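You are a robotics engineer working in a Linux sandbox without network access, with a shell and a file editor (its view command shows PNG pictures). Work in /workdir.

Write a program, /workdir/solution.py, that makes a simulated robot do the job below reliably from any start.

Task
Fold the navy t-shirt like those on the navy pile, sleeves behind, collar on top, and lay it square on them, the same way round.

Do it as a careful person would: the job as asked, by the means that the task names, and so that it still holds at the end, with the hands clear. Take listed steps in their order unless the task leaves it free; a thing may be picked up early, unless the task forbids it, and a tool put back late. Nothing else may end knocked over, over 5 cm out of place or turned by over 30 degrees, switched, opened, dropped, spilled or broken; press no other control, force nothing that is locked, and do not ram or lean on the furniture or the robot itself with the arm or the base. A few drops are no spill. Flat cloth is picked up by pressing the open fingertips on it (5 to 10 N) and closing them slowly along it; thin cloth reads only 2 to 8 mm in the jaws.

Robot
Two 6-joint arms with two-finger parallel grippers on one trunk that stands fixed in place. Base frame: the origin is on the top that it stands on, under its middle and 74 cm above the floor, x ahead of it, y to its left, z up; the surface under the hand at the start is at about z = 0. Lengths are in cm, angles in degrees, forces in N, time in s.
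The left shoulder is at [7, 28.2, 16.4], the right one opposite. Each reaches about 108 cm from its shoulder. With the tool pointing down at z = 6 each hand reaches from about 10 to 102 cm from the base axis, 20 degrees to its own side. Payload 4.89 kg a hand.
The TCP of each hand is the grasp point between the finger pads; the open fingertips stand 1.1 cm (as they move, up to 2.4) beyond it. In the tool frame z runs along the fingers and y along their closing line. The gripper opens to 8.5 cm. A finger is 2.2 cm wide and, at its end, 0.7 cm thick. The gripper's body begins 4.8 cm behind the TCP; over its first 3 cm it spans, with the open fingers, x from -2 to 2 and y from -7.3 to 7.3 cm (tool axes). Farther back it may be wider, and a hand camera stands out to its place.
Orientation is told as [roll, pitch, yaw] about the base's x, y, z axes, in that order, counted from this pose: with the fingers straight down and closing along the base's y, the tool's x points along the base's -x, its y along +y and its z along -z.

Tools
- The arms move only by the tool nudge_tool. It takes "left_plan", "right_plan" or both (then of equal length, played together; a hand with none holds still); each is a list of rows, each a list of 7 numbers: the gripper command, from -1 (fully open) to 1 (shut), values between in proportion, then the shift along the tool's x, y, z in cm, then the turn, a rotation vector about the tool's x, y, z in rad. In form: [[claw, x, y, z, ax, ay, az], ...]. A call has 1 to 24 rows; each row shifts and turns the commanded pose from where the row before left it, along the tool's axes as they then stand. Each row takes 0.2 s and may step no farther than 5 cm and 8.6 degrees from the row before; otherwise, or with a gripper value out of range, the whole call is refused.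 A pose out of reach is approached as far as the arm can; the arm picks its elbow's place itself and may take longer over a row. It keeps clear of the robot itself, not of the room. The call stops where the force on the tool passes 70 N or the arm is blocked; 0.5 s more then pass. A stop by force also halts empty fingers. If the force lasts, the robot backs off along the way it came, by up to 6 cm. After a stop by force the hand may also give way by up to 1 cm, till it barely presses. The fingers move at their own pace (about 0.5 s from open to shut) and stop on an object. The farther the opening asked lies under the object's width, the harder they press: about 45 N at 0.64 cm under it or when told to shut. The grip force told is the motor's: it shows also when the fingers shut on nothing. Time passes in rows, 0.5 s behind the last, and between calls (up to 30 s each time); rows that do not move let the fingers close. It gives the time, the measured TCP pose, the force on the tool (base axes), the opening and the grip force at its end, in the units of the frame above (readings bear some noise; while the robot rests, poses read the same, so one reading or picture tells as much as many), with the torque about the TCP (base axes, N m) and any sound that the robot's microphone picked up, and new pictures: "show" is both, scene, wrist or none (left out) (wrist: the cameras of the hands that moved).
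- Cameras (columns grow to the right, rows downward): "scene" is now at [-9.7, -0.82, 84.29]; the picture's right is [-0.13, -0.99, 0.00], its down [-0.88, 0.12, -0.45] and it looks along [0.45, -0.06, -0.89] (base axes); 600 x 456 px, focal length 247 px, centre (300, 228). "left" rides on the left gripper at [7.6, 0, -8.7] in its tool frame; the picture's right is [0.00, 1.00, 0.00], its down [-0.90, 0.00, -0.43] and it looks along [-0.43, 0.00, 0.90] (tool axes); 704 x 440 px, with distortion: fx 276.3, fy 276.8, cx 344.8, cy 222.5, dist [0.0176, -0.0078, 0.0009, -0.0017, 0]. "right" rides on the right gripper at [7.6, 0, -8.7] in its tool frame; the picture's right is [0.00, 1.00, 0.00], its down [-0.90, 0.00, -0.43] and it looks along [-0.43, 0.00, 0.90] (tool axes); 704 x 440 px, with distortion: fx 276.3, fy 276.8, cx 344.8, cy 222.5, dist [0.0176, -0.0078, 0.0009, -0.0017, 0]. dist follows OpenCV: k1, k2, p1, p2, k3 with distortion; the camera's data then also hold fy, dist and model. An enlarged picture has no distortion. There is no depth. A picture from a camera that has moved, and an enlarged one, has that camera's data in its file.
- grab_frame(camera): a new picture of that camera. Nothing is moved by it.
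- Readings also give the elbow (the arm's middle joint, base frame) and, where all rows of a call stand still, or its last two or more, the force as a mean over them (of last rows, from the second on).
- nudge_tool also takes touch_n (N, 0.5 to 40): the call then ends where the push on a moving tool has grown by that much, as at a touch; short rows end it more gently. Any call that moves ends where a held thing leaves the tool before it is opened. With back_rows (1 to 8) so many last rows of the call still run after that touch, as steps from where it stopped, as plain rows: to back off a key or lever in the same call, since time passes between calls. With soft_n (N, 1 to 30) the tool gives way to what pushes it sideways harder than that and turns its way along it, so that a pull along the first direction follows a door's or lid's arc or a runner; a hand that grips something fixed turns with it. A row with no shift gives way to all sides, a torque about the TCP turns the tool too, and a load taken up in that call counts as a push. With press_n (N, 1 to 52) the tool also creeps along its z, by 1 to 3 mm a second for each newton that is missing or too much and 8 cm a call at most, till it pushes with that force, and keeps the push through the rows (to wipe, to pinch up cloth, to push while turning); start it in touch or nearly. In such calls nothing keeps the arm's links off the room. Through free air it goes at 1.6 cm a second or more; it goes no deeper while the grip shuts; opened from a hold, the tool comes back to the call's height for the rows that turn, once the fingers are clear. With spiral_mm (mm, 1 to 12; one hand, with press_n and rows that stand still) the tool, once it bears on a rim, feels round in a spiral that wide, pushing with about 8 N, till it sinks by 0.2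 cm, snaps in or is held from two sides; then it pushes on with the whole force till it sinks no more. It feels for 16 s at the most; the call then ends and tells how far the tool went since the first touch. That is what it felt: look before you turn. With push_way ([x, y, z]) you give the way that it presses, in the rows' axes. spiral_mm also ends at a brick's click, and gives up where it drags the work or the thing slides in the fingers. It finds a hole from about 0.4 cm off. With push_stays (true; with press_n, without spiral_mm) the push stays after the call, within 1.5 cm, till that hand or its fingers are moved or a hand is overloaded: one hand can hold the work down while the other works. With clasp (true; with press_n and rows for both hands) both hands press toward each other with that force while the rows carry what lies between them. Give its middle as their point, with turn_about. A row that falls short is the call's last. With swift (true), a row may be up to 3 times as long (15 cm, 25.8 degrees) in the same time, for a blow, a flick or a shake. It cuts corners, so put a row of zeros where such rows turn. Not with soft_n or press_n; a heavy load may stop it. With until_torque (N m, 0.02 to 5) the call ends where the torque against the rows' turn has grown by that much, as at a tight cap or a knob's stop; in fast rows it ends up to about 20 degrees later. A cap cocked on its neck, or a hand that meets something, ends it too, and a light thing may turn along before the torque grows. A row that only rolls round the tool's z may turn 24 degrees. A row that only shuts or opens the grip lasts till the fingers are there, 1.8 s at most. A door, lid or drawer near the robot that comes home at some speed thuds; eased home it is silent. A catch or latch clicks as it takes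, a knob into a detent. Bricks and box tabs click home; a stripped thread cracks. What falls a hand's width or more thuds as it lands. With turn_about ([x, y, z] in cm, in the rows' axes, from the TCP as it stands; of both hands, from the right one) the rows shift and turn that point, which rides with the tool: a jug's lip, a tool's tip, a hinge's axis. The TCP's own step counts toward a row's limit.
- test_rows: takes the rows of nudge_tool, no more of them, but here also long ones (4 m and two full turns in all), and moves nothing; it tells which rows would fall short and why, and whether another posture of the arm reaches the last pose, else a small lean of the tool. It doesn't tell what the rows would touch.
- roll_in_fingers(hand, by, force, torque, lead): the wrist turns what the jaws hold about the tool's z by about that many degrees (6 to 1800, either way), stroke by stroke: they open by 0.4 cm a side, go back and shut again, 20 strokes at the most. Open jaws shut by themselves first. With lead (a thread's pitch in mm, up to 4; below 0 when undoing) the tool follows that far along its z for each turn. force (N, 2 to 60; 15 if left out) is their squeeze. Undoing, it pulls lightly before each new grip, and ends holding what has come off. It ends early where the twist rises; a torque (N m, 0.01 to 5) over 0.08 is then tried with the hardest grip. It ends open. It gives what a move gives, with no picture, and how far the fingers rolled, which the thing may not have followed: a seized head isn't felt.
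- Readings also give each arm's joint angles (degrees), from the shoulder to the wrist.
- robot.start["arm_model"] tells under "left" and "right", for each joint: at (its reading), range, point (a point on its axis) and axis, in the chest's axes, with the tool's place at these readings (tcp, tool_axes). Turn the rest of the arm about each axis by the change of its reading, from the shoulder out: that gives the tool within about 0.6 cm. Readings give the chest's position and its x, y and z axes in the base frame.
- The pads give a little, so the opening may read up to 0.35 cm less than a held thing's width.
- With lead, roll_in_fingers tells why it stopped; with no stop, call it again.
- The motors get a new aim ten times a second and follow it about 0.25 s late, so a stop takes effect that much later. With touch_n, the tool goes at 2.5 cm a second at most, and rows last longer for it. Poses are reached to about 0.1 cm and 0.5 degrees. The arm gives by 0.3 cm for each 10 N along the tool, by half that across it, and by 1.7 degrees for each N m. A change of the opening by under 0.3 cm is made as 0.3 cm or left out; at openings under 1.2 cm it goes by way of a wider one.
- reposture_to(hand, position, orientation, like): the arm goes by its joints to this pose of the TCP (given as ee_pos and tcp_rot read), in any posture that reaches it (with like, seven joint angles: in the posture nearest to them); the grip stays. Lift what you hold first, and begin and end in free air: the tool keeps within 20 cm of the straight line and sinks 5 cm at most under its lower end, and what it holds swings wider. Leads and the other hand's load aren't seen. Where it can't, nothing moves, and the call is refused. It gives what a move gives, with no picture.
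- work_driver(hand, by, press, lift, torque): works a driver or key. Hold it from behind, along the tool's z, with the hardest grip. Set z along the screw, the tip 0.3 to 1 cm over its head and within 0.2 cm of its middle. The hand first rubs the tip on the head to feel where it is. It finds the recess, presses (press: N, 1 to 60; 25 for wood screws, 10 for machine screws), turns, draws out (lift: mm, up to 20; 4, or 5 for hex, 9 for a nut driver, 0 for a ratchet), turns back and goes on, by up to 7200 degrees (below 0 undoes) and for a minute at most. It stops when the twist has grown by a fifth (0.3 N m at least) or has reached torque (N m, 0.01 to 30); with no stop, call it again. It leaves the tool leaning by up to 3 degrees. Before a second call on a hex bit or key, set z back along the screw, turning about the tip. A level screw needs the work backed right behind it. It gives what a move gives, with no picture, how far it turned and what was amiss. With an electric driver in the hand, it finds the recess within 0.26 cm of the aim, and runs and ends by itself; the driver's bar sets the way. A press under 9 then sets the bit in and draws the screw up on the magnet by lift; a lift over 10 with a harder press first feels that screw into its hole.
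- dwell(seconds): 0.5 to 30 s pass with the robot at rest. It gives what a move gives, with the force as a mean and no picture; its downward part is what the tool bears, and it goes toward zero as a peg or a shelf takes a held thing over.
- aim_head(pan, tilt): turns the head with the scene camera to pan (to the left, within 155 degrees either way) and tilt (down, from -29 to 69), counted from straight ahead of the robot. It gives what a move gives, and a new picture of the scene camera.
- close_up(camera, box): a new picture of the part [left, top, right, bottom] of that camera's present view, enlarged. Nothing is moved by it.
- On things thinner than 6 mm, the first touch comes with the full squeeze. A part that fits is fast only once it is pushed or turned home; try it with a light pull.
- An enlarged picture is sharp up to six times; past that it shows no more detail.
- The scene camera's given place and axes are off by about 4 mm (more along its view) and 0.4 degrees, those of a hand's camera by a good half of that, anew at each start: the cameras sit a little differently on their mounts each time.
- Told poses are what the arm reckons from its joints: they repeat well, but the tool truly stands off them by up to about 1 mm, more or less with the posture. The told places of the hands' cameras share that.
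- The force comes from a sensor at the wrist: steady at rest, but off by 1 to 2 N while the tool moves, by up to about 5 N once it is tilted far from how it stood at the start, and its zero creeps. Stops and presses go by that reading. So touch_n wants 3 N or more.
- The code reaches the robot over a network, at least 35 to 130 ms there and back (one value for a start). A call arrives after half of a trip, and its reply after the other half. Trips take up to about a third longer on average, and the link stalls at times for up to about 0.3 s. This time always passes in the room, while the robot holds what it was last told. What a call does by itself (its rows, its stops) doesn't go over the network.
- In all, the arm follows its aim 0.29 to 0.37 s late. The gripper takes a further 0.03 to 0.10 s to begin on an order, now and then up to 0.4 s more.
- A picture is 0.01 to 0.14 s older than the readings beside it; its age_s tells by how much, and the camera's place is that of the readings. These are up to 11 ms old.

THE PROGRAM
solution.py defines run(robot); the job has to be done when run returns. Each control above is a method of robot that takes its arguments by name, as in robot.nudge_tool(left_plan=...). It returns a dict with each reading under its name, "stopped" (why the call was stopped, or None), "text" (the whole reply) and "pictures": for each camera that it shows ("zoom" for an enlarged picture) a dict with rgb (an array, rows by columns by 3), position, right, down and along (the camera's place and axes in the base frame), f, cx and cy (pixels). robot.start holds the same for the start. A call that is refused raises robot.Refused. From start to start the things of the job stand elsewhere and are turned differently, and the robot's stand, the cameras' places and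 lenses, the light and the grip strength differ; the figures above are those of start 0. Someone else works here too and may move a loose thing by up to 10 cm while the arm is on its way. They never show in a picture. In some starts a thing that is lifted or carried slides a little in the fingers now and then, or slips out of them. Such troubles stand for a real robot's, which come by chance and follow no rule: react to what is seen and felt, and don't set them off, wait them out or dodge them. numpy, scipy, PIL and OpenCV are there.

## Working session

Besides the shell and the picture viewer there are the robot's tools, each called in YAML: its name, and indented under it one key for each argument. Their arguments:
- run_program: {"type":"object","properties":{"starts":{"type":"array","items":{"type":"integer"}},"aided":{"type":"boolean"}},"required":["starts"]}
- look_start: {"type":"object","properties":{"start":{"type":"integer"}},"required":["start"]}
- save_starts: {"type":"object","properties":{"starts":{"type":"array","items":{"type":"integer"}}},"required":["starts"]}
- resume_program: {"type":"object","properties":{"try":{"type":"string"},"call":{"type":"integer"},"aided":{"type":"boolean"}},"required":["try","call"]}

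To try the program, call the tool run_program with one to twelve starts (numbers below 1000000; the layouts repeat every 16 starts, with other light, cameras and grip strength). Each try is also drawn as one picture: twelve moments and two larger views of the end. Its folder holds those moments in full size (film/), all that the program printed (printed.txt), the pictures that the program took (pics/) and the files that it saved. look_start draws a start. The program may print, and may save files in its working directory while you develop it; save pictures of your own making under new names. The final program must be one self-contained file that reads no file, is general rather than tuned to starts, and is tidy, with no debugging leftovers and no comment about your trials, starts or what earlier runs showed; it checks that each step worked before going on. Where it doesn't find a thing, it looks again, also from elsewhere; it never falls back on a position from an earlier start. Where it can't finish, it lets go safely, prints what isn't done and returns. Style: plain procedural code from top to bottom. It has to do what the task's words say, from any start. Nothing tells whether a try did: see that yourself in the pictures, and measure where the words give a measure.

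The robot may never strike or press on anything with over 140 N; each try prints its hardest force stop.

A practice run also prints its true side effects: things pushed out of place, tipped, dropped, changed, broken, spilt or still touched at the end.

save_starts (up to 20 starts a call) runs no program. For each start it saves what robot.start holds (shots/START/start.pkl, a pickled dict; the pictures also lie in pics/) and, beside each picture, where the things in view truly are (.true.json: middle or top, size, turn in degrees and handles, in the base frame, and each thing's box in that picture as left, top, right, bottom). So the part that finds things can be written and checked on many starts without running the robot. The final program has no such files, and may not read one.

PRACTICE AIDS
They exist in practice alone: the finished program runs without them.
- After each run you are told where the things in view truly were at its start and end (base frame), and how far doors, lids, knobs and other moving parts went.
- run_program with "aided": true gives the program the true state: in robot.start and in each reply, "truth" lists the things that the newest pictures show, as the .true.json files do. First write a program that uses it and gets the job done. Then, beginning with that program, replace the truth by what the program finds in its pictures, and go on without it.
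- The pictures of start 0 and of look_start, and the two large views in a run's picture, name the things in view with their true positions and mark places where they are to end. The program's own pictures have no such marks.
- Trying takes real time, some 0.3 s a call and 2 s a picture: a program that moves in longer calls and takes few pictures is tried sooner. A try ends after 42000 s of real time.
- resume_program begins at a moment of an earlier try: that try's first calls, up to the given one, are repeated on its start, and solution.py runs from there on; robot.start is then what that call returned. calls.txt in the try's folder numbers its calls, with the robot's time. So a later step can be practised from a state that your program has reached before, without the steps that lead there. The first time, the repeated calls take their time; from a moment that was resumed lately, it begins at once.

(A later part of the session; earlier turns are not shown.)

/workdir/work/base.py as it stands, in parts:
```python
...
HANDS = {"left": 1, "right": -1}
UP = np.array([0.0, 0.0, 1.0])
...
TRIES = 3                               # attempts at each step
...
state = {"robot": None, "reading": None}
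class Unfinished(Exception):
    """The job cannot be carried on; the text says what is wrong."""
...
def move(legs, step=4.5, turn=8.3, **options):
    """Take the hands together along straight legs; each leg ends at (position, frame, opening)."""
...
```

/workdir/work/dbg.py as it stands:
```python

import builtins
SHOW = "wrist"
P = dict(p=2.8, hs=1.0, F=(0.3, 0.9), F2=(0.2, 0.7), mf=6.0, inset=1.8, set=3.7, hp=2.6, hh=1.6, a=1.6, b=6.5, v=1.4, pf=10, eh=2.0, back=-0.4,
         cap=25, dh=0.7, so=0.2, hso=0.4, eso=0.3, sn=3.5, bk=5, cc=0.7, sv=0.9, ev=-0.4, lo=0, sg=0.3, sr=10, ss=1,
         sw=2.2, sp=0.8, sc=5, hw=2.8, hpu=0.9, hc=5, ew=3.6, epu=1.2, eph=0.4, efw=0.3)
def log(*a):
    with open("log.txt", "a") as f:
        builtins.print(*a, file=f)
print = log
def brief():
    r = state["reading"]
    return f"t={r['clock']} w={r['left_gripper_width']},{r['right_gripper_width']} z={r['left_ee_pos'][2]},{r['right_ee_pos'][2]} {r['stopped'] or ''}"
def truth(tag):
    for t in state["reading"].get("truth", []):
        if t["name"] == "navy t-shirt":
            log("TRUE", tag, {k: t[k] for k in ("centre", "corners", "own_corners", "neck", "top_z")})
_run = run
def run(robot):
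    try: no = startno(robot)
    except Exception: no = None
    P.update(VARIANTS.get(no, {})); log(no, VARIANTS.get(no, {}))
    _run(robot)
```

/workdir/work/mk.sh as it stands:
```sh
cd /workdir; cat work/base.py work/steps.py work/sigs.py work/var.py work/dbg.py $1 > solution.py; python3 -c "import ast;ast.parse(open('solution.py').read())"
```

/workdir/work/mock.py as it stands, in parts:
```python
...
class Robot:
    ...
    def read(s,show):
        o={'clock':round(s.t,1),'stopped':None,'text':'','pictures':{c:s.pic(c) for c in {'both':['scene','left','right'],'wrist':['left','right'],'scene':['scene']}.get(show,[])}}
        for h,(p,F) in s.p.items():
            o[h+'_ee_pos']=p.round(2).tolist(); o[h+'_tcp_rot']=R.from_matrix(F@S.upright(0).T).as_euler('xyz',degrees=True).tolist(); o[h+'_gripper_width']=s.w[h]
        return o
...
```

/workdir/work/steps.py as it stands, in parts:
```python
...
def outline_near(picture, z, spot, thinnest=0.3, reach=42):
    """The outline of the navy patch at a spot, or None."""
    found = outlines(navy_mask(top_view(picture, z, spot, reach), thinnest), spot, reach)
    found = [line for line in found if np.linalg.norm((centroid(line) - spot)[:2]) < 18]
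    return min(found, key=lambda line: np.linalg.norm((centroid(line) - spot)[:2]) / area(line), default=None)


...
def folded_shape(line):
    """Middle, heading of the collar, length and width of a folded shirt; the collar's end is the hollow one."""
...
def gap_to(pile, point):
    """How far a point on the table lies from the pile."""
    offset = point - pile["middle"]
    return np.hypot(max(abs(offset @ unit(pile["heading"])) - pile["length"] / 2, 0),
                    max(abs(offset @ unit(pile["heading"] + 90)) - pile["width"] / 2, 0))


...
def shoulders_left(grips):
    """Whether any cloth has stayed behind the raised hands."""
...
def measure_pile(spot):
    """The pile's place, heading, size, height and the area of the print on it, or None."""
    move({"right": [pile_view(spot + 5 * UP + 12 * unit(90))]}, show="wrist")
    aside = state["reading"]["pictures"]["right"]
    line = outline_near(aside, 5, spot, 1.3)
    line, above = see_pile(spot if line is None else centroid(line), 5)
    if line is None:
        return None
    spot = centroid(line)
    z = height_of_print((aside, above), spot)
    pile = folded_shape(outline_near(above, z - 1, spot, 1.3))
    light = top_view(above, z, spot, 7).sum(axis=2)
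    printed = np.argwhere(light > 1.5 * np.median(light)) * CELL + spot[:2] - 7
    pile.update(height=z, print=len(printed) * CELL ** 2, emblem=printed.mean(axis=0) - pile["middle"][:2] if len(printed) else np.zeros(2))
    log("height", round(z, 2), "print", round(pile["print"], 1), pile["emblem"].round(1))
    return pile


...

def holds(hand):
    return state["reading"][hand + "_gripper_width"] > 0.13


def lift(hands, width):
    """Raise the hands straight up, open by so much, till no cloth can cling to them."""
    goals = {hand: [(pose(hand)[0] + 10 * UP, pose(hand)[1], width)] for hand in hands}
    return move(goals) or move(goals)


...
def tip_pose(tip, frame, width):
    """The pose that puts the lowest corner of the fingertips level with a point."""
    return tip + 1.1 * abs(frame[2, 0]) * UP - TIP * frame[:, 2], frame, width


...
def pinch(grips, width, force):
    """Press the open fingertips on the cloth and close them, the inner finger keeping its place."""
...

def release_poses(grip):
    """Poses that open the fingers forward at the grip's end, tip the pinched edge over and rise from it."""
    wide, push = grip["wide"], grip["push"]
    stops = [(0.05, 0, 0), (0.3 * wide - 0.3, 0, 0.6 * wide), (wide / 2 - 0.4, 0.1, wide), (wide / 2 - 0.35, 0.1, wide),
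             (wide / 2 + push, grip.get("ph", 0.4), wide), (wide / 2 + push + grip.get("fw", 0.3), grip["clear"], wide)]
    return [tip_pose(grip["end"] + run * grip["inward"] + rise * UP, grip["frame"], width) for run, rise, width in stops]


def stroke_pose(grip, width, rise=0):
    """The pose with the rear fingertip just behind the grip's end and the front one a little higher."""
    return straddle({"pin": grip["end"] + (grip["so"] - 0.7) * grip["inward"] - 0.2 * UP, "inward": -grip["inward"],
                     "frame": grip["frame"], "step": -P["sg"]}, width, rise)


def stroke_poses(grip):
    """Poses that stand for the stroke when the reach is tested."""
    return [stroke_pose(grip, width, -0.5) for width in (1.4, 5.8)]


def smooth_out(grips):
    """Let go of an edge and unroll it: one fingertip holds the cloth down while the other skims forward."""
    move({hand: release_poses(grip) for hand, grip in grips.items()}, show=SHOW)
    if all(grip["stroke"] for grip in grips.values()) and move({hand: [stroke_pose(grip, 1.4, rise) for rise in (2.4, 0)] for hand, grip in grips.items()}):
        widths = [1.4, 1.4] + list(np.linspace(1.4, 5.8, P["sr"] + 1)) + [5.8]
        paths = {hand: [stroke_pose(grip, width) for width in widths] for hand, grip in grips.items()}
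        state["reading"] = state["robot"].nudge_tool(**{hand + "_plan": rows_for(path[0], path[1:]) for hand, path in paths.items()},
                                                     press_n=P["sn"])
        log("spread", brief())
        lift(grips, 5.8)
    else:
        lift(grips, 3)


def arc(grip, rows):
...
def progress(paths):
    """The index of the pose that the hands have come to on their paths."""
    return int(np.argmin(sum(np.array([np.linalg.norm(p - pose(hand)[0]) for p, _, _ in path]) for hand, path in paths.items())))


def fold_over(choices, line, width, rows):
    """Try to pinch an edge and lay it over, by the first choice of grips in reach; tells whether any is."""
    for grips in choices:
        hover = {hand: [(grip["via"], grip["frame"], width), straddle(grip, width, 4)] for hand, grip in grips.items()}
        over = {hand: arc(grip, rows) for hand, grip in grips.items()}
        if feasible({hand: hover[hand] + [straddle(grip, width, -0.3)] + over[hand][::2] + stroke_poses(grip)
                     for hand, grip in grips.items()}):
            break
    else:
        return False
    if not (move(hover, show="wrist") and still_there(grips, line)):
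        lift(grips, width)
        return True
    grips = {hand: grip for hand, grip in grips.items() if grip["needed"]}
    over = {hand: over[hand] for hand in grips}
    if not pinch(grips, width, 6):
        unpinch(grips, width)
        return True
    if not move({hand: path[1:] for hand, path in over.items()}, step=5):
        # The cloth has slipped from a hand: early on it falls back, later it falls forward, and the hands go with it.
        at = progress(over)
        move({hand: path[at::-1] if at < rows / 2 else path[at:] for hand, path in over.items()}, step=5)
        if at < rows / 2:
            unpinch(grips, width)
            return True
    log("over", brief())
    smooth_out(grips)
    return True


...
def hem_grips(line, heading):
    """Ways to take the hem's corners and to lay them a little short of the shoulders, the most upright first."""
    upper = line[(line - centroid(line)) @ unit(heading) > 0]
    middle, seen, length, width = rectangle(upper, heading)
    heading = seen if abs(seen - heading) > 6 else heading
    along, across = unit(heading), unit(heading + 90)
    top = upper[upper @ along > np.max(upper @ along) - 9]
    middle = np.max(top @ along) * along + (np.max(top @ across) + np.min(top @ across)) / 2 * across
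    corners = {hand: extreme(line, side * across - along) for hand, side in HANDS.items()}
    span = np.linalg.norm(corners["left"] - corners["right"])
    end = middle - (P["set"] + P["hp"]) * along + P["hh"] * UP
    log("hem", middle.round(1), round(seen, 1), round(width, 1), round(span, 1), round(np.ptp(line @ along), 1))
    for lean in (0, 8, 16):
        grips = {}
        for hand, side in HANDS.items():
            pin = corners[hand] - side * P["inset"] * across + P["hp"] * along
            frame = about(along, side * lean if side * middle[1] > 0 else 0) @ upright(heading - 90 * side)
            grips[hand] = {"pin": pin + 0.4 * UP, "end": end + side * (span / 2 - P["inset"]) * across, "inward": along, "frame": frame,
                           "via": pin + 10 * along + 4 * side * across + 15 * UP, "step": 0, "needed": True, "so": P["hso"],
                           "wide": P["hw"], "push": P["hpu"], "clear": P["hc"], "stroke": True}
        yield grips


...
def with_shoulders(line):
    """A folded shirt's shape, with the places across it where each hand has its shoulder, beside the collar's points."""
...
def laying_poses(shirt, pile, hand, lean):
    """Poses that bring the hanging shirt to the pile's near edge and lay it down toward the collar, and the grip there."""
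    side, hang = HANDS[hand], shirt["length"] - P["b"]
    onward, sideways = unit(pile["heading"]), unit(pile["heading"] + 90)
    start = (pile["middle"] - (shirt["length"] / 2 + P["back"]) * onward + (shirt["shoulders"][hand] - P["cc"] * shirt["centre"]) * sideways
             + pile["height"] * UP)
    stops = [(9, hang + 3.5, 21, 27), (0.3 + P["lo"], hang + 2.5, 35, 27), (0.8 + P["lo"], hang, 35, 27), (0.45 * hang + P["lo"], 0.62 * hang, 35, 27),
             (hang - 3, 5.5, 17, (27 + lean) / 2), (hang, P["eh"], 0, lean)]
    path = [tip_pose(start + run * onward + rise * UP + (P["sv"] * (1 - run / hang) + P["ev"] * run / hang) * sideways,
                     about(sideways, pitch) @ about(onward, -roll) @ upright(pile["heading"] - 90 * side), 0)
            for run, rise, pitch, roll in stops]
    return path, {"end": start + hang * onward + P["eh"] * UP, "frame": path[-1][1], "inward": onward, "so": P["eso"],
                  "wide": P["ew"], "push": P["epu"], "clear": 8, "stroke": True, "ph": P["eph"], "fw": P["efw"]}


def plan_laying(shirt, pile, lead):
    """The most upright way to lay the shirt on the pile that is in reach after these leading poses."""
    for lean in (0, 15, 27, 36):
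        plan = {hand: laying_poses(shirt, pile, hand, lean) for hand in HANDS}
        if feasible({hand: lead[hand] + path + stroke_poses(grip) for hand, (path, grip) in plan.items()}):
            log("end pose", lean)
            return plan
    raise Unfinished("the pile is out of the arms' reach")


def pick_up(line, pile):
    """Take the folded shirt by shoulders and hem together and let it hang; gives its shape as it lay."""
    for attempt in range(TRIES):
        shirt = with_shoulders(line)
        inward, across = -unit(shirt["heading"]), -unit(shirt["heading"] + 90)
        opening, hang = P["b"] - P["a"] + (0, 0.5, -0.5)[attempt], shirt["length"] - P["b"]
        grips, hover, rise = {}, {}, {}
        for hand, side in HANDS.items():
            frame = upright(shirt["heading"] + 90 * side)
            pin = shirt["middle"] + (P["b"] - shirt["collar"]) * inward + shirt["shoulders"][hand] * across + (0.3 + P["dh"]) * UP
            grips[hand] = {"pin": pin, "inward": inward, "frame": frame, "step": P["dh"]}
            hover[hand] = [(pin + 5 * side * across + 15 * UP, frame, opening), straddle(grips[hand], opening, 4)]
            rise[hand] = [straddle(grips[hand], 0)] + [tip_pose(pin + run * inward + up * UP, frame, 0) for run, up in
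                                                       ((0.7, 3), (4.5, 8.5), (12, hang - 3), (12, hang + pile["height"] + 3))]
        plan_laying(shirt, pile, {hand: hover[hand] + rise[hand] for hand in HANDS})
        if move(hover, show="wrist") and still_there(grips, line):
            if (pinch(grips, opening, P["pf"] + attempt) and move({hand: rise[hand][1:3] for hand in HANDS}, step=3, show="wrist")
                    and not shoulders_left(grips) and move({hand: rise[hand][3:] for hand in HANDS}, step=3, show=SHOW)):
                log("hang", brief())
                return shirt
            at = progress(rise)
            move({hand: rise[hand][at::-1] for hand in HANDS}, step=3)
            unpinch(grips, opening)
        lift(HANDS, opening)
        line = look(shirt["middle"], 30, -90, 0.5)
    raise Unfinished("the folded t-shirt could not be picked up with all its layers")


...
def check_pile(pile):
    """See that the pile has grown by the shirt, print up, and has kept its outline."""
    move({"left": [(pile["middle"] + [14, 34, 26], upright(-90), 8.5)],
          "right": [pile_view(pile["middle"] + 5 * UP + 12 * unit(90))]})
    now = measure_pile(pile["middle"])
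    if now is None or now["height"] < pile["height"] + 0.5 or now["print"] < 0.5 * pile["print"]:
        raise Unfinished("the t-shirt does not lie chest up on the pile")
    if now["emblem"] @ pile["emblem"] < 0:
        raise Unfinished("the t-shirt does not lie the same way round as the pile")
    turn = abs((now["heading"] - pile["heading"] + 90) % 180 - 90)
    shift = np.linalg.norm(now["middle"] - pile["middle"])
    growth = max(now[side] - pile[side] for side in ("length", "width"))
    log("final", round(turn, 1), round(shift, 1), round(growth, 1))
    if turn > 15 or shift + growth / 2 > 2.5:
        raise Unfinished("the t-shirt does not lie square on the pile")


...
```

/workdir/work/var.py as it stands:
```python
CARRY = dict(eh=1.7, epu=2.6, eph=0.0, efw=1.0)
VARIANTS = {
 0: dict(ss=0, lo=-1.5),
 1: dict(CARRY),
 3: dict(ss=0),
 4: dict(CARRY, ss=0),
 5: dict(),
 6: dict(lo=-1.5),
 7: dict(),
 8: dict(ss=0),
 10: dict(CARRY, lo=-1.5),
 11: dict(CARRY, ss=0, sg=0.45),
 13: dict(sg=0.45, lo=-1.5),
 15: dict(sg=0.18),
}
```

View /workdir/work/v1.png

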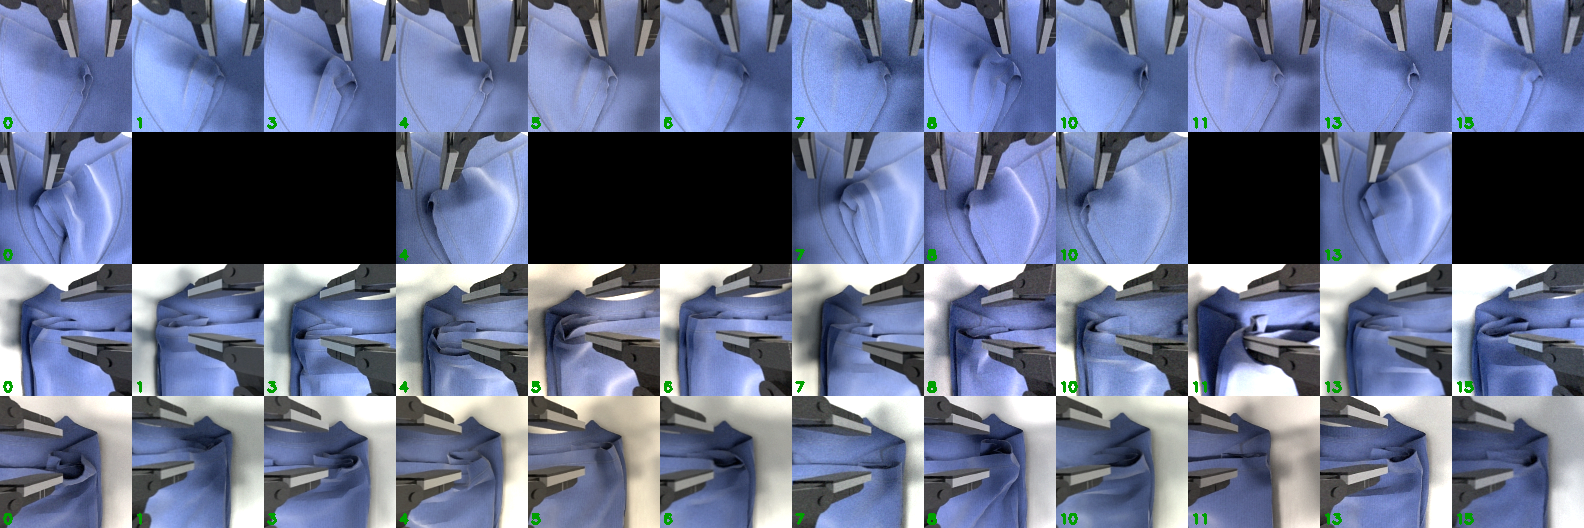

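View /workdir/work/v.png

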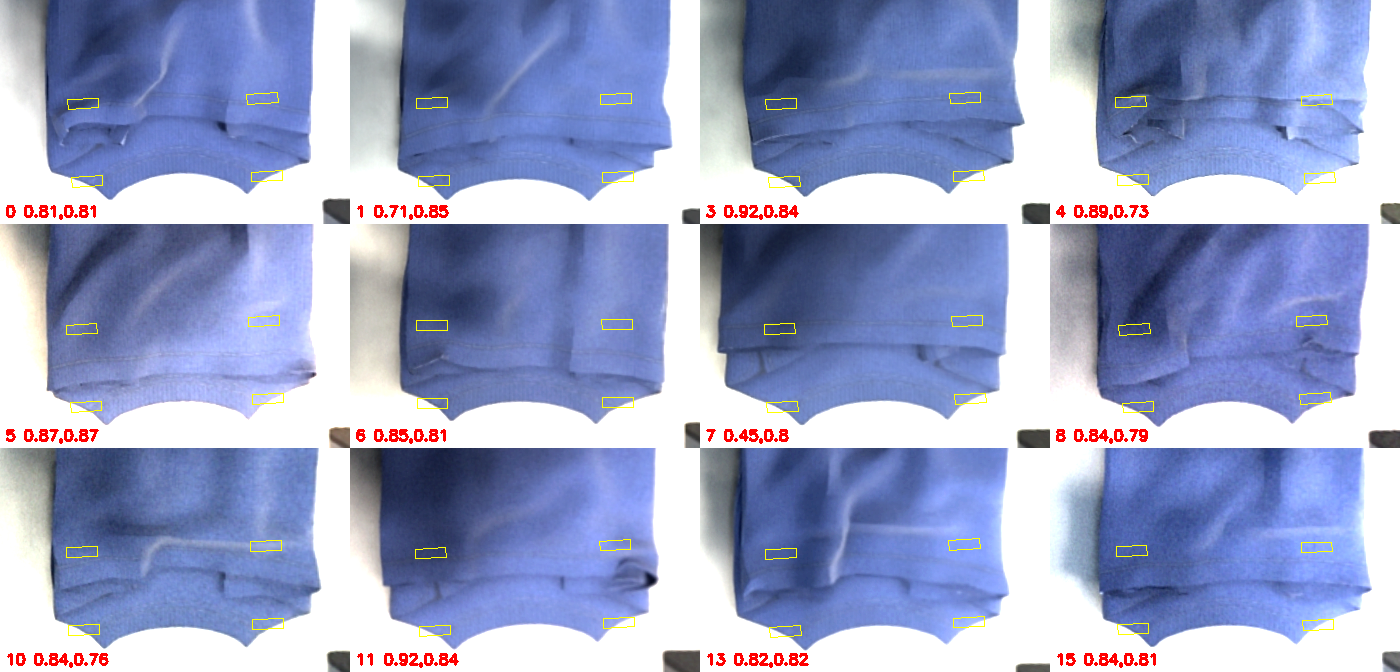

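```bash
cd /workdir && cp work/steps.py work/steps_021.py && python3 - <<'E'
s=open('work/steps.py').read()
old=s[s.index('def release_poses'):s.index('def stroke_pose(')]
new='''def release_poses(grip):
    """Poses that open the fingers forward at the grip's end, tip the pinched edge over and rise from it."""
    wide, push = grip["wide"], grip["push"]
    stops = [(0, 0, 0)] + [((width - 1.4) / 2, 0, width) for width in np.linspace(1.4, wide, int(wide / 1.3) + 1)]
    stops += [(wide / 2 - 0.35, 0.1, wide), (wide / 2 + push, grip.get("ph", 0.4), wide), (wide / 2 + push + grip.get("fw", 0.3), grip["clear"], wide)]
    return [tip_pose(grip["end"] + run * grip["inward"] + rise * UP, grip["frame"], width) for run, rise, width in stops]


'''
s=s.replace(old,new)
s=s.replace('''        lift(grips, 3)

''','''        lift(grips, max(grip["wide"] for grip in grips.values()))

''')
s=s.replace('''"wide": P["hw"], "push": P["hpu"], "clear": P["hc"], "stroke": True}''','''"wide": P["hw"], "push": P["hpu"], "clear": P["hc"], "stroke": P["hst"], "ph": P["hph"], "fw": P["hfw"]}''')
s=s.replace('''"clear": 8, "stroke": True,''','''"clear": 8, "stroke": P["es"],''')
s=s.replace('''side, hang = HANDS[hand], shirt["length"] - P["b"]''','''side, hang = HANDS[hand], shirt["hang"]''')
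s=s.replace('''    for attempt in range(TRIES):
        shirt = with_shoulders(line)
''','''    depth, margin = P["b"], P["a"]
    for attempt in range(TRIES + 1):
        shirt = with_shoulders(line)
''')
s=s.replace('''        opening, hang = P["b"] - P["a"] + (0, 0.5, -0.5)[attempt], shirt["length"] - P["b"]
''','''        opening = depth - margin
        hang = shirt["hang"] = shirt["length"] - depth
''')
s=s.replace('''(P["b"] - shirt["collar"]) * inward''','''(depth - shirt["collar"]) * inward''')
old=s[s.index('            if (pinch(grips, opening, P["pf"] + attempt)'):s.index('            at = progress(rise)')]
new='''            if not pinch(grips, opening, P["pf"]) or not all(holds(hand, 0.58) for hand in HANDS):
                depth += 0.7
            elif not move({hand: rise[hand][1:3] for hand in HANDS}, step=3, show="wrist") or shoulders_left(grips):
                margin += 0.5 if margin < P["a"] else -0.5
            elif move({hand: rise[hand][3:] for hand in HANDS}, step=3, show=SHOW):
                log("hang", brief())
                return shirt
'''
s=s.replace(old,new)
s=s.replace('''def holds(hand):
    return state["reading"][hand + "_gripper_width"] > 0.13''','''def holds(hand, thickness=0.13):
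    return state["reading"][hand + "_gripper_width"] > thickness''')
s=s.replace('''    pile = folded_shape(outline_near(above, z - 1, spot, 1.3))
''','''    line = outline_near(above, z - 1, spot, 1.3)
    if line is None:
        return None
    pile = folded_shape(line)
''')
s=s.replace('''pile.update(height=z, print=''','''pile.update(outline=line, height=z, print=''')
old=s[s.index('    turn = abs((now["heading"]'):s.index('        raise Unfinished("the t-shirt does not lie square')]
new='''    beyond = max(gap_to(pile, point) for point in now["outline"])
    shift = np.linalg.norm(now["middle"][:2] + now["emblem"] - pile["middle"][:2] - pile["emblem"])
    log("final", round(beyond, 1), round(shift, 1))
    if beyond > 2.5 or shift > 3.5:
'''
s=s.replace(old,new)
s=s.replace("+ over[hand][::2] + stroke_poses(grip)","+ over[hand][::2] + release_poses(grip)[-2:] + stroke_poses(grip)")
s=s.replace("lead[hand] + path + stroke_poses(grip)","lead[hand] + path + release_poses(grip)[-2:] + stroke_poses(grip)")
open('work/steps.py','w').write(s)
d=open('work/dbg.py').read()
d=d.replace("set=3.7","set=3.4").replace("ss=1","ss=0").replace("eh=2.0","eh=1.7").replace("hw=2.8","hw=4.5, hst=1, hph=0.4, hfw=0.3, es=0").replace("ew=3.6, epu=1.2, eph=0.4, efw=0.3","ew=5.5, epu=2.6, eph=0.0, efw=1.0").replace("back=-0.4","back=-0.1")
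open('work/dbg.py','w').write(d)
open('work/var.py','w').write('''H = dict(hst=0, hpu=2.0, hph=0.2, hfw=0.8)
VARIANTS = {
 0: dict(H),
 1: dict(b=7.3),
 2: dict(H, b=7.3),
 4: dict(),
 5: dict(set=2.8),
 7: dict(H),
 9: dict(H, b=7.3, epu=3.4),
 10: dict(b=7.3, epu=3.4, eh=2.1),
 11: dict(H, sw=3.5),
 12: dict(sw=3.5),
 13: dict(H, hpu=1.2, set=2.8),
 14: dict(b=7.0, sw=3.5),
}
''')
E
grep -n "emblem" work/steps.py; sed -n '/^def pick_up/,/^def pile_in_scene/p' work/steps.py; sh work/mk.sh && python3 work/mock.py 900 | tail -5; cat work/mock.py | head -60
```

```text
173:    pile.update(outline=line, height=z, print=len(printed) * CELL ** 2, emblem=printed.mean(axis=0) - pile["middle"][:2] if len(printed) else np.zeros(2))
174:    log("height", round(z, 2), "print", round(pile["print"], 1), pile["emblem"].round(1))
580:    if now["emblem"] @ pile["emblem"] < 0:
583:    shift = np.linalg.norm(now["middle"][:2] + now["emblem"] - pile["middle"][:2] - pile["emblem"])
def pick_up(line, pile):
    """Take the folded shirt by shoulders and hem together and let it hang; gives its shape as it lay."""
    depth, margin = P["b"], P["a"]
    for attempt in range(TRIES + 1):
        shirt = with_shoulders(line)
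        inward, across = -unit(shirt["heading"]), -unit(shirt["heading"] + 90)
        opening = depth - margin
        hang = shirt["hang"] = shirt["length"] - depth
        grips, hover, rise = {}, {}, {}
        for hand, side in HANDS.items():
            frame = upright(shirt["heading"] + 90 * side)
            pin = shirt["middle"] + (depth - shirt["collar"]) * inward + shirt["shoulders"][hand] * across + (0.3 + P["dh"]) * UP
            grips[hand] = {"pin": pin, "inward": inward, "frame": frame, "step": P["dh"]}
            hover[hand] = [(pin + 5 * side * across + 15 * UP, frame, opening), straddle(grips[hand], opening, 4)]
            rise[hand] = [straddle(grips[hand], 0)] + [tip_pose(pin + run * inward + up * UP, frame, 0) for run, up in
                                                       ((0.7, 3), (4.5, 8.5), (12, hang - 3), (12, hang + pile["height"] + 3))]
        plan_laying(shirt, pile, {hand: hover[hand] + rise[hand] for hand in HANDS})
        if move(hover, show="wrist") and still_there(grips, line):
            if not pinch(grips, opening, P["pf"]) or not all(holds(hand, 0.58) for hand in HANDS):
                depth += 0.7
            elif not move({hand: rise[hand][1:3] for hand in HANDS}, step=3, show="wrist") or shoulders_left(grips):
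                margin += 0.5 if margin < P["a"] else -0.5
            elif move({hand: rise[hand][3:] for hand in HANDS}, step=3, show=SHOW):
                log("hang", brief())
                return shirt
            at = progress(rise)
            move({hand: rise[hand][at::-1] for hand in HANDS}, step=3)
            unpinch(grips, opening)
        lift(HANDS, opening)
        line = look(shirt["middle"], 30, -90, 0.5)
    raise Unfinished("the folded t-shirt could not be picked up with all its layers")


def pile_in_scene(pile):
wrong left 0.0
wrong right 0.0
pinch t=70.6 w=0.4,0.4 z=3.08,3.08 
Not done: the navy t-shirt was lost from sight

"runs solution.py against a kinematic stand-in with drawn pictures, to catch plain errors"
import sys,os,pickle,importlib.util,numpy as np,cv2,glob
from scipy.spatial.transform import Rotation as R
os.chdir('/tmp'); open('log.txt','w').close()
spec=importlib.util.spec_from_file_location('s','/workdir/solution.py'); S=importlib.util.module_from_spec(spec); spec.loader.exec_module(S)
half=[(0,16.6),(24,16),(25,20.5),(33.7,25.8),(40.4,14),(42.3,9.4),(44.7,5.3),(43.4,3),(43.1,0)]
flat=np.array(half+[(u,-v) for u,v in half[-2::-1]],float); Y=2
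def shirt(k):
    p=flat.copy()
    if k>=1: p[:,1]=np.minimum(p[:,1],9.2)
    if k>=2: p[:,1]=np.maximum(p[:,1],-9.2)
    if k>=3: p[:,0]=np.maximum(p[:,0],21.5)
    if k>=4: p[:,0]=66.2-p[:,0]
    return np.c_[p+[15,Y],np.full(len(p),.3)]
pl=np.array([(-11,9.3),(9,9.3),(11.3,5.3),(9.8,2),(9.8,-2),(11.3,-5.3),(9,-9.3),(-11,-9.3)]); pile=np.c_[pl+[32,-36],np.full(8,5.)]
class Robot:
    class Refused(Exception): pass
    def __init__(s):
        s.p={'left':(np.array([60,33,24.]),S.upright(0)),'right':(np.array([55,-20,30.]),S.upright(0))}; s.w={'left':8.5,'right':8.5}; s.k=0; s.t=0; s.n=0
        s.start=s.read('both')
    def pic(s,cam):
        if cam=='scene': pos=np.array([-9.7,0,84.]); r=np.array([0,-1.,0]); d=np.array([-.89,0,-.456]); a=np.array([.456,0,-.89]); f,W,H=247,600,456
        else:
            p,F=s.p[cam]; pos=p+F@S.CAMERA; r=F@[0,1,0]; d=F@[-.9,0,-.436]; a=F@[-.436,0,.9]; f,W,H=276,704,440
        y,x=np.mgrid[:H,:W]; ray=((x+.5-W/2)/f)[...,None]*r+((y+.5-H/2)/f)[...,None]*d+a
        im=np.full((H,W,3),190,np.uint8)
        for poly in ([shirt(s.k)] if s.k<5 else [])+[pile]:
            t=(poly[0,2]-pos[2])/np.minimum(ray[...,2],-1e-3); g=pos+ray*t[...,None]
            m=np.zeros((2000,2000),np.uint8); cv2.fillPoly(m,[(poly[:,:2]*10+1000).astype(np.int32)],1)
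            i=np.clip(g[...,:2]*10+1000,0,1999).astype(int); im[m[i[...,1],i[...,0]]>0]=(70,80,125)
            if poly is pile:
                q=np.hypot(g[...,0]-29,g[...,1]+36); im[(q<2.3)&(q>1.8)]=(210,180,70); im[q<1]=230
        return dict(rgb=im,position=pos,right=r,down=d,along=a,f=f,cx=W/2,cy=H/2)
    def read(s,show):
        o={'clock':round(s.t,1),'stopped':None,'text':'','pictures':{c:s.pic(c) for c in {'both':['scene','left','right'],'wrist':['left','right'],'scene':['scene']}.get(show,[])}}
        for h,(p,F) in s.p.items():
            o[h+'_ee_pos']=p.round(2).tolist(); o[h+'_tcp_rot']=R.from_matrix(F@S.upright(0).T).as_euler('xyz',degrees=True).tolist(); o[h+'_gripper_width']=s.w[h]
        return o
    def nudge_tool(s,show='none',press_n=None,**k):
        L={len(v) for n,v in k.items() if n.endswith('_plan')}; assert len(L)==1 and 1<=max(L)<=24,L
        for h in s.p:
            for row in k.get(h+'_plan',[]):
                assert np.linalg.norm(row[1:4])<=5.0001 and np.degrees(np.linalg.norm(row[4:]))<=(24 if not any(row[1:6]) else 8.6),row
                p,F=s.p[h]; s.p[h]=(p+F@row[1:4],F@R.from_rotvec(row[4:]).as_matrix()); s.w[h]=max((1-row[0])*4.25,.4)
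        if press_n and (s.w['left']<1 or len(k)==1): s.k+=1
        s.t+=.2*max(L)+.5; s.n+=1
        return s.read(show)
    def test_rows(s,**k):
        assert max(map(len,k.values()))<=24; return {'text':'every row'}
    def grab_frame(s,camera): return {'pictures':{camera:s.pic(camera)}}
    def aim_head(s,pan,tilt): return s.read('scene')
r=Robot(); S.run(r); print(r.t,r.n,r.k); print(open('log.txt').read()[-int(sys.argv[1]):])
```

```bash
cd /workdir && sed -i 's/4.25,.4)/4.25,.8)/' work/mock.py && python3 work/mock.py 500 | tail -7
```

```text
scene pile [ 32.7 -36.5   0. ] 0.0 21.8 18.6
end pose 0
laid t=81.8 w=0.8,0.8 z=9.05,9.05 
shape [ 32.1 -35.9   0. ] 0.0 22.8 19.2 [10.48 11.4 ] 0.941
height 5.0 print 8.4 [-3.2 -0.1]
Not done: the t-shirt does not lie chest up on the pile
```

run_program:
  starts: [0,1,2,4,5,7,9,10,11,12,13,14]
  aided: true

```text
start 0: the program ran to its end; ended at 103 s after 51 calls; force stops 0; side effects: none; picture: runs/022_start0/film.png
truly, at the start (base frame, cm): navy t-shirt middle [38.1, 2.0, 0.2], its own corners (two of the hem, then the upper outer ends) [[15.0, -14.7, 0.2], [15.0, 18.6, 0.2], [49.6, 27.2, 0.3], [49.6, -23.2, 0.3]], the middle of its top edge [58.4, 2.0, 0.2], 100% lying open; mailing bags pack middle [62.5, 45.0, 1.8], turned -90.0 degrees; folded red t-shirt middle [36.5, 40.8, 3.1], turned -89.0 degrees; folded navy t-shirt middle [32.2, -34.9, 5.2], turned -105.0 degrees; folded red t-shirt middle [36.9, 40.1, 1.0], turned -91.0 degrees; tissue paper pack middle [62.5, -41.0, 1.8], turned -90.0 degrees; folded navy t-shirt middle [32.0, -35.4, 3.1], turned -103.0 degrees; folded navy t-shirt middle [32.4, -35.9, 1.0], turned -106.0 degrees
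truly, at the end (base frame, cm): navy t-shirt middle [31.0, -34.5, 7.6], its own corners (two of the hem, then the upper outer ends) [[40.5, -32.8, 7.4], [39.1, -40.0, 7.2], [31.9, -31.0, 8.5], [33.0, -38.0, 6.7]], the middle of its top edge [41.5, -36.7, 6.4], 27% lying open; folded navy t-shirt middle [32.2, -34.9, 5.2], turned -105.0 degrees; folded navy t-shirt middle [32.0, -35.4, 3.1], turned -103.0 degrees; folded navy t-shirt middle [32.4, -35.9, 1.0], turned -106.0 degrees; tissue paper pack middle [62.5, -41.0, 1.8], turned -90.0 degrees

start 1: the program ran to its end; ended at 105 s after 58 calls; force stops 0; side effects: none; picture: runs/022_start1/film.png
truly, at the start (base frame, cm): navy t-shirt middle [38.1, 12.0, 0.2], its own corners (two of the hem, then the upper outer ends) [[15.0, -4.7, 0.2], [15.0, 28.6, 0.2], [49.6, 37.2, 0.3], [49.6, -13.2, 0.3]], the middle of its top edge [58.4, 12.0, 0.2], 100% lying open; mailing bags pack middle [62.5, 55.0, 1.8], turned -90.0 degrees; folded red t-shirt middle [36.5, 50.8, 3.1], turned -89.0 degrees; folded red t-shirt middle [36.9, 50.1, 1.0], turned -91.0 degrees; tissue paper pack middle [62.5, -31.0, 1.8], turned -90.0 degrees; folded navy t-shirt middle [36.5, -28.4, 5.2], turned -96.0 degrees; folded navy t-shirt middle [36.3, -28.8, 3.1], turned -95.0 degrees; folded navy t-shirt middle [36.8, -29.6, 1.0], turned -98.0 degrees
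truly, at the end (base frame, cm): navy t-shirt middle [36.4, -28.8, 7.4], its own corners (two of the hem, then the upper outer ends) [[46.2, -25.2, 7.2], [46.3, -33.4, 7.0], [36.9, -24.9, 7.5], [38.7, -32.7, 6.8]], the middle of its top edge [47.4, -29.7, 6.7], 27% lying open; folded navy t-shirt middle [36.5, -28.4, 5.2], turned -96.0 degrees; folded navy t-shirt middle [36.3, -28.8, 3.1], turned -95.0 degrees; folded navy t-shirt middle [36.8, -29.6, 1.0], turned -98.0 degrees; tissue paper pack middle [62.5, -31.0, 1.8], turned -90.0 degrees

start 2: the program ran to its end; ended at 103 s after 51 calls; force stops 0; side effects: none; picture: runs/022_start2/film.png
truly, at the start (base frame, cm): navy t-shirt middle [38.1, 2.0, 0.2], its own corners (two of the hem, then the upper outer ends) [[15.0, -14.7, 0.2], [15.0, 18.6, 0.2], [49.6, 27.2, 0.3], [49.6, -23.2, 0.3]], the middle of its top edge [58.4, 2.0, 0.2], 100% lying open; mailing bags pack middle [62.5, 45.0, 1.8], turned -90.0 degrees; folded red t-shirt middle [36.5, 40.8, 3.1], turned -89.0 degrees; folded red t-shirt middle [36.9, 40.1, 1.0], turned -91.0 degrees; tissue paper pack middle [62.5, -41.0, 1.8], turned -90.0 degrees; folded navy t-shirt middle [34.6, -39.6, 5.2], turned -102.0 degrees; folded navy t-shirt middle [34.4, -40.2, 3.1], turned -101.0 degrees; folded navy t-shirt middle [34.8, -40.7, 1.0], turned -103.0 degrees
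truly, at the end (base frame, cm): navy t-shirt middle [34.2, -37.1, 7.3], its own corners (two of the hem, then the upper outer ends) [[45.0, -34.6, 7.4], [42.3, -42.5, 8.6], [34.3, -33.5, 7.5], [34.6, -40.9, 6.7]], the middle of its top edge [43.9, -39.7, 8.1], 26% lying open; folded navy t-shirt middle [34.6, -39.6, 5.2], turned -102.0 degrees; folded navy t-shirt middle [34.4, -40.2, 3.1], turned -101.0 degrees; folded navy t-shirt middle [34.8, -40.7, 1.0], turned -103.0 degrees; tissue paper pack middle [62.5, -41.0, 1.8], turned -90.0 degrees; lens cleaner bottle middle [61.8, -77.0, 21.4], turned -70.0 degrees

start 4: the program ran to its end; ended at 111 s after 56 calls; force stops 0; side effects: none; picture: runs/022_start4/film.png
truly, at the start (base frame, cm): navy t-shirt middle [38.1, 7.0, 0.2], its own corners (two of the hem, then the upper outer ends) [[15.0, -9.7, 0.2], [15.0, 23.6, 0.2], [49.6, 32.2, 0.3], [49.6, -18.2, 0.3]], the middle of its top edge [58.4, 7.0, 0.2], 100% lying open; mailing bags pack middle [62.5, 50.0, 1.8], turned -90.0 degrees; tissue paper pack middle [62.5, -36.0, 1.8], turned -90.0 degrees; folded red t-shirt middle [36.5, 45.8, 3.1], turned -89.0 degrees; folded red t-shirt middle [36.9, 45.1, 1.0], turned -91.0 degrees; folded navy t-shirt middle [26.6, -32.5, 5.2], turned -71.0 degrees; folded navy t-shirt middle [26.5, -32.7, 3.1], turned -70.0 degrees; folded navy t-shirt middle [27.3, -32.8, 1.0], turned -72.0 degrees
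truly, at the end (base frame, cm): navy t-shirt middle [25.1, -33.1, 7.5], its own corners (two of the hem, then the upper outer ends) [[33.0, -26.0, 7.2], [36.0, -34.6, 7.4], [24.8, -29.7, 7.5], [28.0, -36.9, 6.9]], the middle of its top edge [35.2, -29.5, 7.0], 27% lying open; folded navy t-shirt middle [26.6, -32.5, 5.2], turned -71.0 degrees; folded navy t-shirt middle [26.5, -32.7, 3.1], turned -70.0 degrees; folded navy t-shirt middle [27.3, -32.8, 1.0], turned -72.0 degrees

start 5: the program ran to its end; ended at 111 s after 59 calls; force stops 0; side effects: none; picture: runs/022_start5/film.png
truly, at the start (base frame, cm): navy t-shirt middle [38.1, -8.0, 0.2], its own corners (two of the hem, then the upper outer ends) [[15.0, -24.7, 0.2], [15.0, 8.6, 0.2], [49.6, 17.2, 0.3], [49.6, -33.2, 0.3]], the middle of its top edge [58.4, -8.0, 0.2], 100% lying open; mailing bags pack middle [62.5, 35.0, 1.8], turned -90.0 degrees; tissue paper pack middle [62.5, -51.0, 1.8], turned -90.0 degrees; folded navy t-shirt middle [29.7, -48.2, 5.2], turned -105.0 degrees; folded navy t-shirt middle [29.4, -48.6, 3.1], turned -103.0 degrees; folded navy t-shirt middle [29.9, -49.1, 1.0], turned -106.0 degrees; folded red t-shirt middle [36.5, 30.8, 3.1], turned -89.0 degrees; folded red t-shirt middle [36.9, 30.1, 1.0], turned -91.0 degrees
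truly, at the end (base frame, cm): navy t-shirt middle [29.2, -48.6, 7.6], its own corners (two of the hem, then the upper outer ends) [[40.5, -47.2, 7.2], [37.5, -53.3, 7.5], [29.5, -45.2, 7.8], [30.1, -52.6, 7.4]], the middle of its top edge [38.6, -49.7, 7.6], 27% lying open; folded navy t-shirt middle [29.7, -48.2, 5.2], turned -105.0 degrees; folded navy t-shirt middle [29.4, -48.6, 3.1], turned -103.0 degrees; folded navy t-shirt middle [29.9, -49.1, 1.0], turned -106.0 degrees

start 7: the program ran to its end; ended at 100 s after 51 calls; force stops 0; side effects: none; picture: runs/022_start7/film.png
truly, at the start (base frame, cm): navy t-shirt middle [38.1, 2.0, 0.2], its own corners (two of the hem, then the upper outer ends) [[15.0, -14.7, 0.2], [15.0, 18.6, 0.2], [49.6, 27.2, 0.3], [49.6, -23.2, 0.3]], the middle of its top edge [58.4, 2.0, 0.2], 100% lying open; tissue paper pack middle [62.5, -41.0, 1.8], turned -90.0 degrees; folded navy t-shirt middle [37.2, -39.5, 5.2], turned -102.0 degrees; folded navy t-shirt middle [37.0, -40.1, 3.1], turned -101.0 degrees; folded navy t-shirt middle [37.4, -40.6, 1.0], turned -104.0 degrees; folded red t-shirt middle [36.5, 40.8, 3.1], turned -89.0 degrees; folded red t-shirt middle [36.9, 40.1, 1.0], turned -91.0 degrees; mailing bags pack middle [62.5, 45.0, 1.8], turned -90.0 degrees
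truly, at the end (base frame, cm): navy t-shirt middle [35.4, -39.1, 7.7], its own corners (two of the hem, then the upper outer ends) [[45.5, -36.0, 7.7], [44.2, -43.8, 7.5], [35.5, -35.8, 7.7], [35.3, -42.0, 6.8]], the middle of its top edge [45.6, -40.5, 7.0], 26% lying open; folded navy t-shirt middle [37.2, -39.5, 5.2], turned -102.0 degrees; folded navy t-shirt middle [37.0, -40.1, 3.1], turned -101.0 degrees; folded navy t-shirt middle [37.4, -40.6, 1.0], turned -104.0 degrees; tissue paper pack middle [62.5, -41.0, 1.8], turned -90.0 degrees; lens cleaner pump middle [61.8, -77.0, 28.0], slid to -0.0 (shut 0.0, open 0.6); lens cleaner bottle middle [61.8, -77.0, 21.4], turned -70.0 degrees
truly, parts that move: lens cleaner pump slides from 0 (shut) to 6 (open) mm: -0 at the start, -0 to -0 on the way, -0 at the end

start 9: the program ran to its end; ended at 116 s after 66 calls; force stops 0; side effects: none; picture: runs/022_start9/film.png
truly, at the start (base frame, cm): navy t-shirt middle [38.1, 12.0, 0.2], its own corners (two of the hem, then the upper outer ends) [[15.0, -4.7, 0.2], [15.0, 28.6, 0.2], [49.6, 37.2, 0.3], [49.6, -13.2, 0.3]], the middle of its top edge [58.4, 12.0, 0.2], 100% lying open; folded red t-shirt middle [36.5, 50.8, 3.1], turned -89.0 degrees; mailing bags pack middle [62.5, 55.0, 1.8], turned -90.0 degrees; folded red t-shirt middle [36.9, 50.1, 1.0], turned -91.0 degrees; tissue paper pack middle [62.5, -31.0, 1.8], turned -90.0 degrees; folded navy t-shirt middle [27.7, -25.3, 5.2], turned -100.0 degrees; folded navy t-shirt middle [27.5, -25.9, 3.1], turned -99.0 degrees
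truly, at the end (base frame, cm): navy t-shirt middle [27.6, -26.0, 7.5], its own corners (two of the hem, then the upper outer ends) [[37.5, -24.1, 7.5], [35.9, -31.3, 7.8], [28.5, -22.7, 8.2], [28.4, -31.8, 7.6]], the middle of its top edge [38.4, -26.3, 7.6], 26% lying open; folded navy t-shirt middle [27.7, -25.3, 5.2], turned -100.0 degrees; folded navy t-shirt middle [27.5, -25.9, 3.1], turned -99.0 degrees; folded navy t-shirt middle [28.0, -26.5, 1.0], turned -102.0 degrees; tissue paper pack middle [62.5, -31.0, 1.8], turned -90.0 degrees

start 10: the program ran to its end; ended at 109 s after 53 calls; force stops 0; side effects: none; picture: runs/022_start10/film.png
truly, at the start (base frame, cm): navy t-shirt middle [38.1, 2.0, 0.2], its own corners (two of the hem, then the upper outer ends) [[15.0, -14.7, 0.2], [15.0, 18.6, 0.2], [49.6, 27.2, 0.3], [49.6, -23.2, 0.3]], the middle of its top edge [58.4, 2.0, 0.2], 100% lying open; folded red t-shirt middle [36.5, 40.8, 3.1], turned -89.0 degrees; folded red t-shirt middle [36.9, 40.1, 1.0], turned -91.0 degrees; mailing bags pack middle [62.5, 45.0, 1.8], turned -90.0 degrees; tissue paper pack middle [62.5, -41.0, 1.8], turned -90.0 degrees; folded navy t-shirt middle [29.9, -35.4, 5.2], turned -69.0 degrees; folded navy t-shirt middle [29.8, -35.7, 3.1], turned -68.0 degrees; folded navy t-shirt middle [30.6, -35.8, 1.0], turned -70.0 degrees
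truly, at the end (base frame, cm): navy t-shirt middle [28.7, -36.6, 7.5], its own corners (two of the hem, then the upper outer ends) [[36.8, -27.8, 7.8], [37.9, -35.6, 8.3], [26.8, -34.4, 7.5], [31.2, -40.3, 7.2]], the middle of its top edge [38.5, -31.7, 7.5], 27% lying open; folded navy t-shirt middle [29.9, -35.4, 5.2], turned -69.0 degrees; folded navy t-shirt middle [29.8, -35.7, 3.1], turned -68.0 degrees; folded navy t-shirt middle [30.6, -35.8, 1.0], turned -70.0 degrees; tissue paper pack middle [62.5, -41.0, 1.8], turned -90.0 degrees

start 11: the program ran to its end; ended at 110 s after 55 calls; force stops 0; side effects: none; picture: runs/022_start11/film.png
truly, at the start (base frame, cm): navy t-shirt middle [38.1, -3.0, 0.2], its own corners (two of the hem, then the upper outer ends) [[15.0, -19.7, 0.2], [15.0, 13.6, 0.2], [49.6, 22.2, 0.3], [49.6, -28.2, 0.3]], the middle of its top edge [58.4, -3.0, 0.2], 100% lying open; folded navy t-shirt middle [38.3, -39.4, 5.2], turned -96.0 degrees; mailing bags pack middle [62.5, 40.0, 1.8], turned -90.0 degrees; folded navy t-shirt middle [38.1, -39.9, 3.1], turned -95.0 degrees; folded navy t-shirt middle [38.6, -40.7, 1.0], turned -98.0 degrees; tissue paper pack middle [62.5, -46.0, 1.8], turned -90.0 degrees; folded red t-shirt middle [36.5, 35.8, 3.1], turned -89.0 degrees; folded red t-shirt middle [36.9, 35.1, 1.0], turned -91.0 degrees
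truly, at the end (base frame, cm): navy t-shirt middle [37.8, -39.1, 7.5], its own corners (two of the hem, then the upper outer ends) [[48.4, -36.7, 7.4], [45.7, -43.4, 7.7], [39.2, -36.6, 7.4], [39.8, -44.0, 7.1]], the middle of its top edge [44.6, -39.8, 8.9], 26% lying open; folded navy t-shirt middle [38.3, -39.4, 5.2], turned -96.0 degrees; folded navy t-shirt middle [38.1, -39.9, 3.1], turned -95.0 degrees; folded navy t-shirt middle [38.6, -40.7, 1.0], turned -98.0 degrees; tissue paper pack middle [62.5, -46.0, 1.8], turned -90.0 degrees

start 12: the program ran to its end; ended at 117 s after 58 calls; force stops 0; side effects: none; picture: runs/022_start12/film.png
truly, at the start (base frame, cm): navy t-shirt middle [33.1, 7.0, 0.2], its own corners (two of the hem, then the upper outer ends) [[10.0, -9.7, 0.2], [10.0, 23.6, 0.2], [44.6, 32.2, 0.3], [44.6, -18.2, 0.3]], the middle of its top edge [53.4, 7.0, 0.2], 100% lying open; folded red t-shirt middle [31.5, 45.8, 3.1], turned -89.0 degrees; mailing bags pack middle [57.5, 50.0, 1.8], turned -90.0 degrees; folded red t-shirt middle [31.9, 45.1, 1.0], turned -91.0 degrees; tissue paper pack middle [57.5, -36.0, 1.8], turned -90.0 degrees; folded navy t-shirt middle [31.4, -33.4, 5.2], turned -91.0 degrees; folded navy t-shirt middle [31.4, -33.4, 3.1], turned -90.0 degrees; folded navy t-shirt middle [31.8, -34.1, 1.0], turned -92.0 degrees
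truly, at the end (base frame, cm): navy t-shirt middle [30.4, -33.7, 7.6], its own corners (two of the hem, then the upper outer ends) [[40.3, -29.8, 7.4], [38.4, -36.1, 7.0], [30.5, -30.0, 8.0], [33.5, -37.7, 7.6]], the middle of its top edge [40.5, -33.1, 7.2], 26% lying open; folded navy t-shirt middle [31.4, -33.4, 5.2], turned -91.0 degrees; folded navy t-shirt middle [31.4, -33.4, 3.1], turned -90.0 degrees; folded navy t-shirt middle [31.8, -34.1, 1.0], turned -92.0 degrees; tissue paper pack middle [57.5, -36.0, 1.8], turned -90.0 degrees; lens cleaner pump middle [56.8, -72.0, 28.0], slid to -0.0 (shut 0.0, open 0.6); lens cleaner bottle middle [56.8, -72.0, 21.4], turned -70.0 degrees
truly, parts that move: lens cleaner pump slides from 0 (shut) to 6 (open) mm: -0 at the start, -0 to -0 on the way, -0 at the end

start 13: the program ran to its end; ended at 104 s after 55 calls; force stops 0; side effects: none; picture: runs/022_start13/film.png
truly, at the start (base frame, cm): navy t-shirt middle [38.1, 2.0, 0.2], its own corners (two of the hem, then the upper outer ends) [[15.0, -14.7, 0.2], [15.0, 18.6, 0.2], [49.6, 27.2, 0.3], [49.6, -23.2, 0.3]], the middle of its top edge [58.4, 2.0, 0.2], 100% lying open; tissue paper pack middle [62.5, -41.0, 1.8], turned -90.0 degrees; mailing bags pack middle [62.5, 45.0, 1.8], turned -90.0 degrees; folded navy t-shirt middle [32.7, -40.5, 5.2], turned -113.0 degrees; folded red t-shirt middle [36.5, 40.8, 3.1], turned -89.0 degrees; folded red t-shirt middle [36.9, 40.1, 1.0], turned -91.0 degrees; folded navy t-shirt middle [32.4, -40.3, 3.1], turned -112.0 degrees; folded navy t-shirt middle [32.7, -40.8, 1.0], turned -115.0 degrees
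truly, at the end (base frame, cm): navy t-shirt middle [32.1, -40.5, 7.4], its own corners (two of the hem, then the upper outer ends) [[43.8, -40.5, 7.9], [38.9, -47.7, 8.7], [33.3, -37.5, 7.6], [32.4, -45.1, 6.7]], the middle of its top edge [41.2, -44.2, 8.0], 28% lying open; folded navy t-shirt middle [32.7, -40.5, 5.2], turned -113.0 degrees; folded navy t-shirt middle [32.4, -40.3, 3.1], turned -112.0 degrees; folded navy t-shirt middle [32.7, -40.8, 1.0], turned -115.0 degrees; lens cleaner pump middle [61.8, -77.0, 28.0], slid to -0.0 (shut 0.0, open 0.6); tissue paper pack middle [62.5, -41.0, 1.8], turned -90.0 degrees
truly, parts that move: lens cleaner pump slides from 0 (shut) to 6 (open) mm: -0 at the start, -0 to -0 on the way, -0 at the end

start 14: the program ran to its end; ended at 66 s after 33 calls; force stops 0; side effects: none; picture: runs/022_start14/film.png
truly, at the start (base frame, cm): navy t-shirt middle [38.1, 12.0, 0.2], its own corners (two of the hem, then the upper outer ends) [[15.0, -4.7, 0.2], [15.0, 28.6, 0.2], [49.6, 37.2, 0.3], [49.6, -13.2, 0.3]], the middle of its top edge [58.4, 12.0, 0.2], 100% lying open; folded red t-shirt middle [36.5, 50.8, 3.1], turned -89.0 degrees; mailing bags pack middle [62.5, 55.0, 1.8], turned -90.0 degrees; folded red t-shirt middle [36.9, 50.1, 1.0], turned -91.0 degrees; tissue paper pack middle [62.5, -31.0, 1.8], turned -90.0 degrees; folded navy t-shirt middle [24.2, -20.6, 5.2], turned -109.0 degrees; folded navy t-shirt middle [23.9, -20.7, 3.1], turned -108.0 degrees
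truly, at the end (base frame, cm): navy t-shirt middle [37.9, 9.5, 0.4], its own corners (two of the hem, then the upper outer ends) [[14.8, -4.0, 0.2], [15.0, 16.1, 1.4], [49.2, 7.6, 1.3], [49.4, -12.5, 0.2]], the middle of its top edge [58.1, 12.6, 0.2], 80% lying open; tissue paper pack middle [62.5, -31.0, 1.8], turned -90.0 degrees; folded navy t-shirt middle [24.2, -20.6, 5.2], turned -109.0 degrees; folded navy t-shirt middle [23.9, -20.7, 3.1], turned -108.0 degrees; folded navy t-shirt middle [24.3, -21.2, 1.0], turned -110.0 degrees
```

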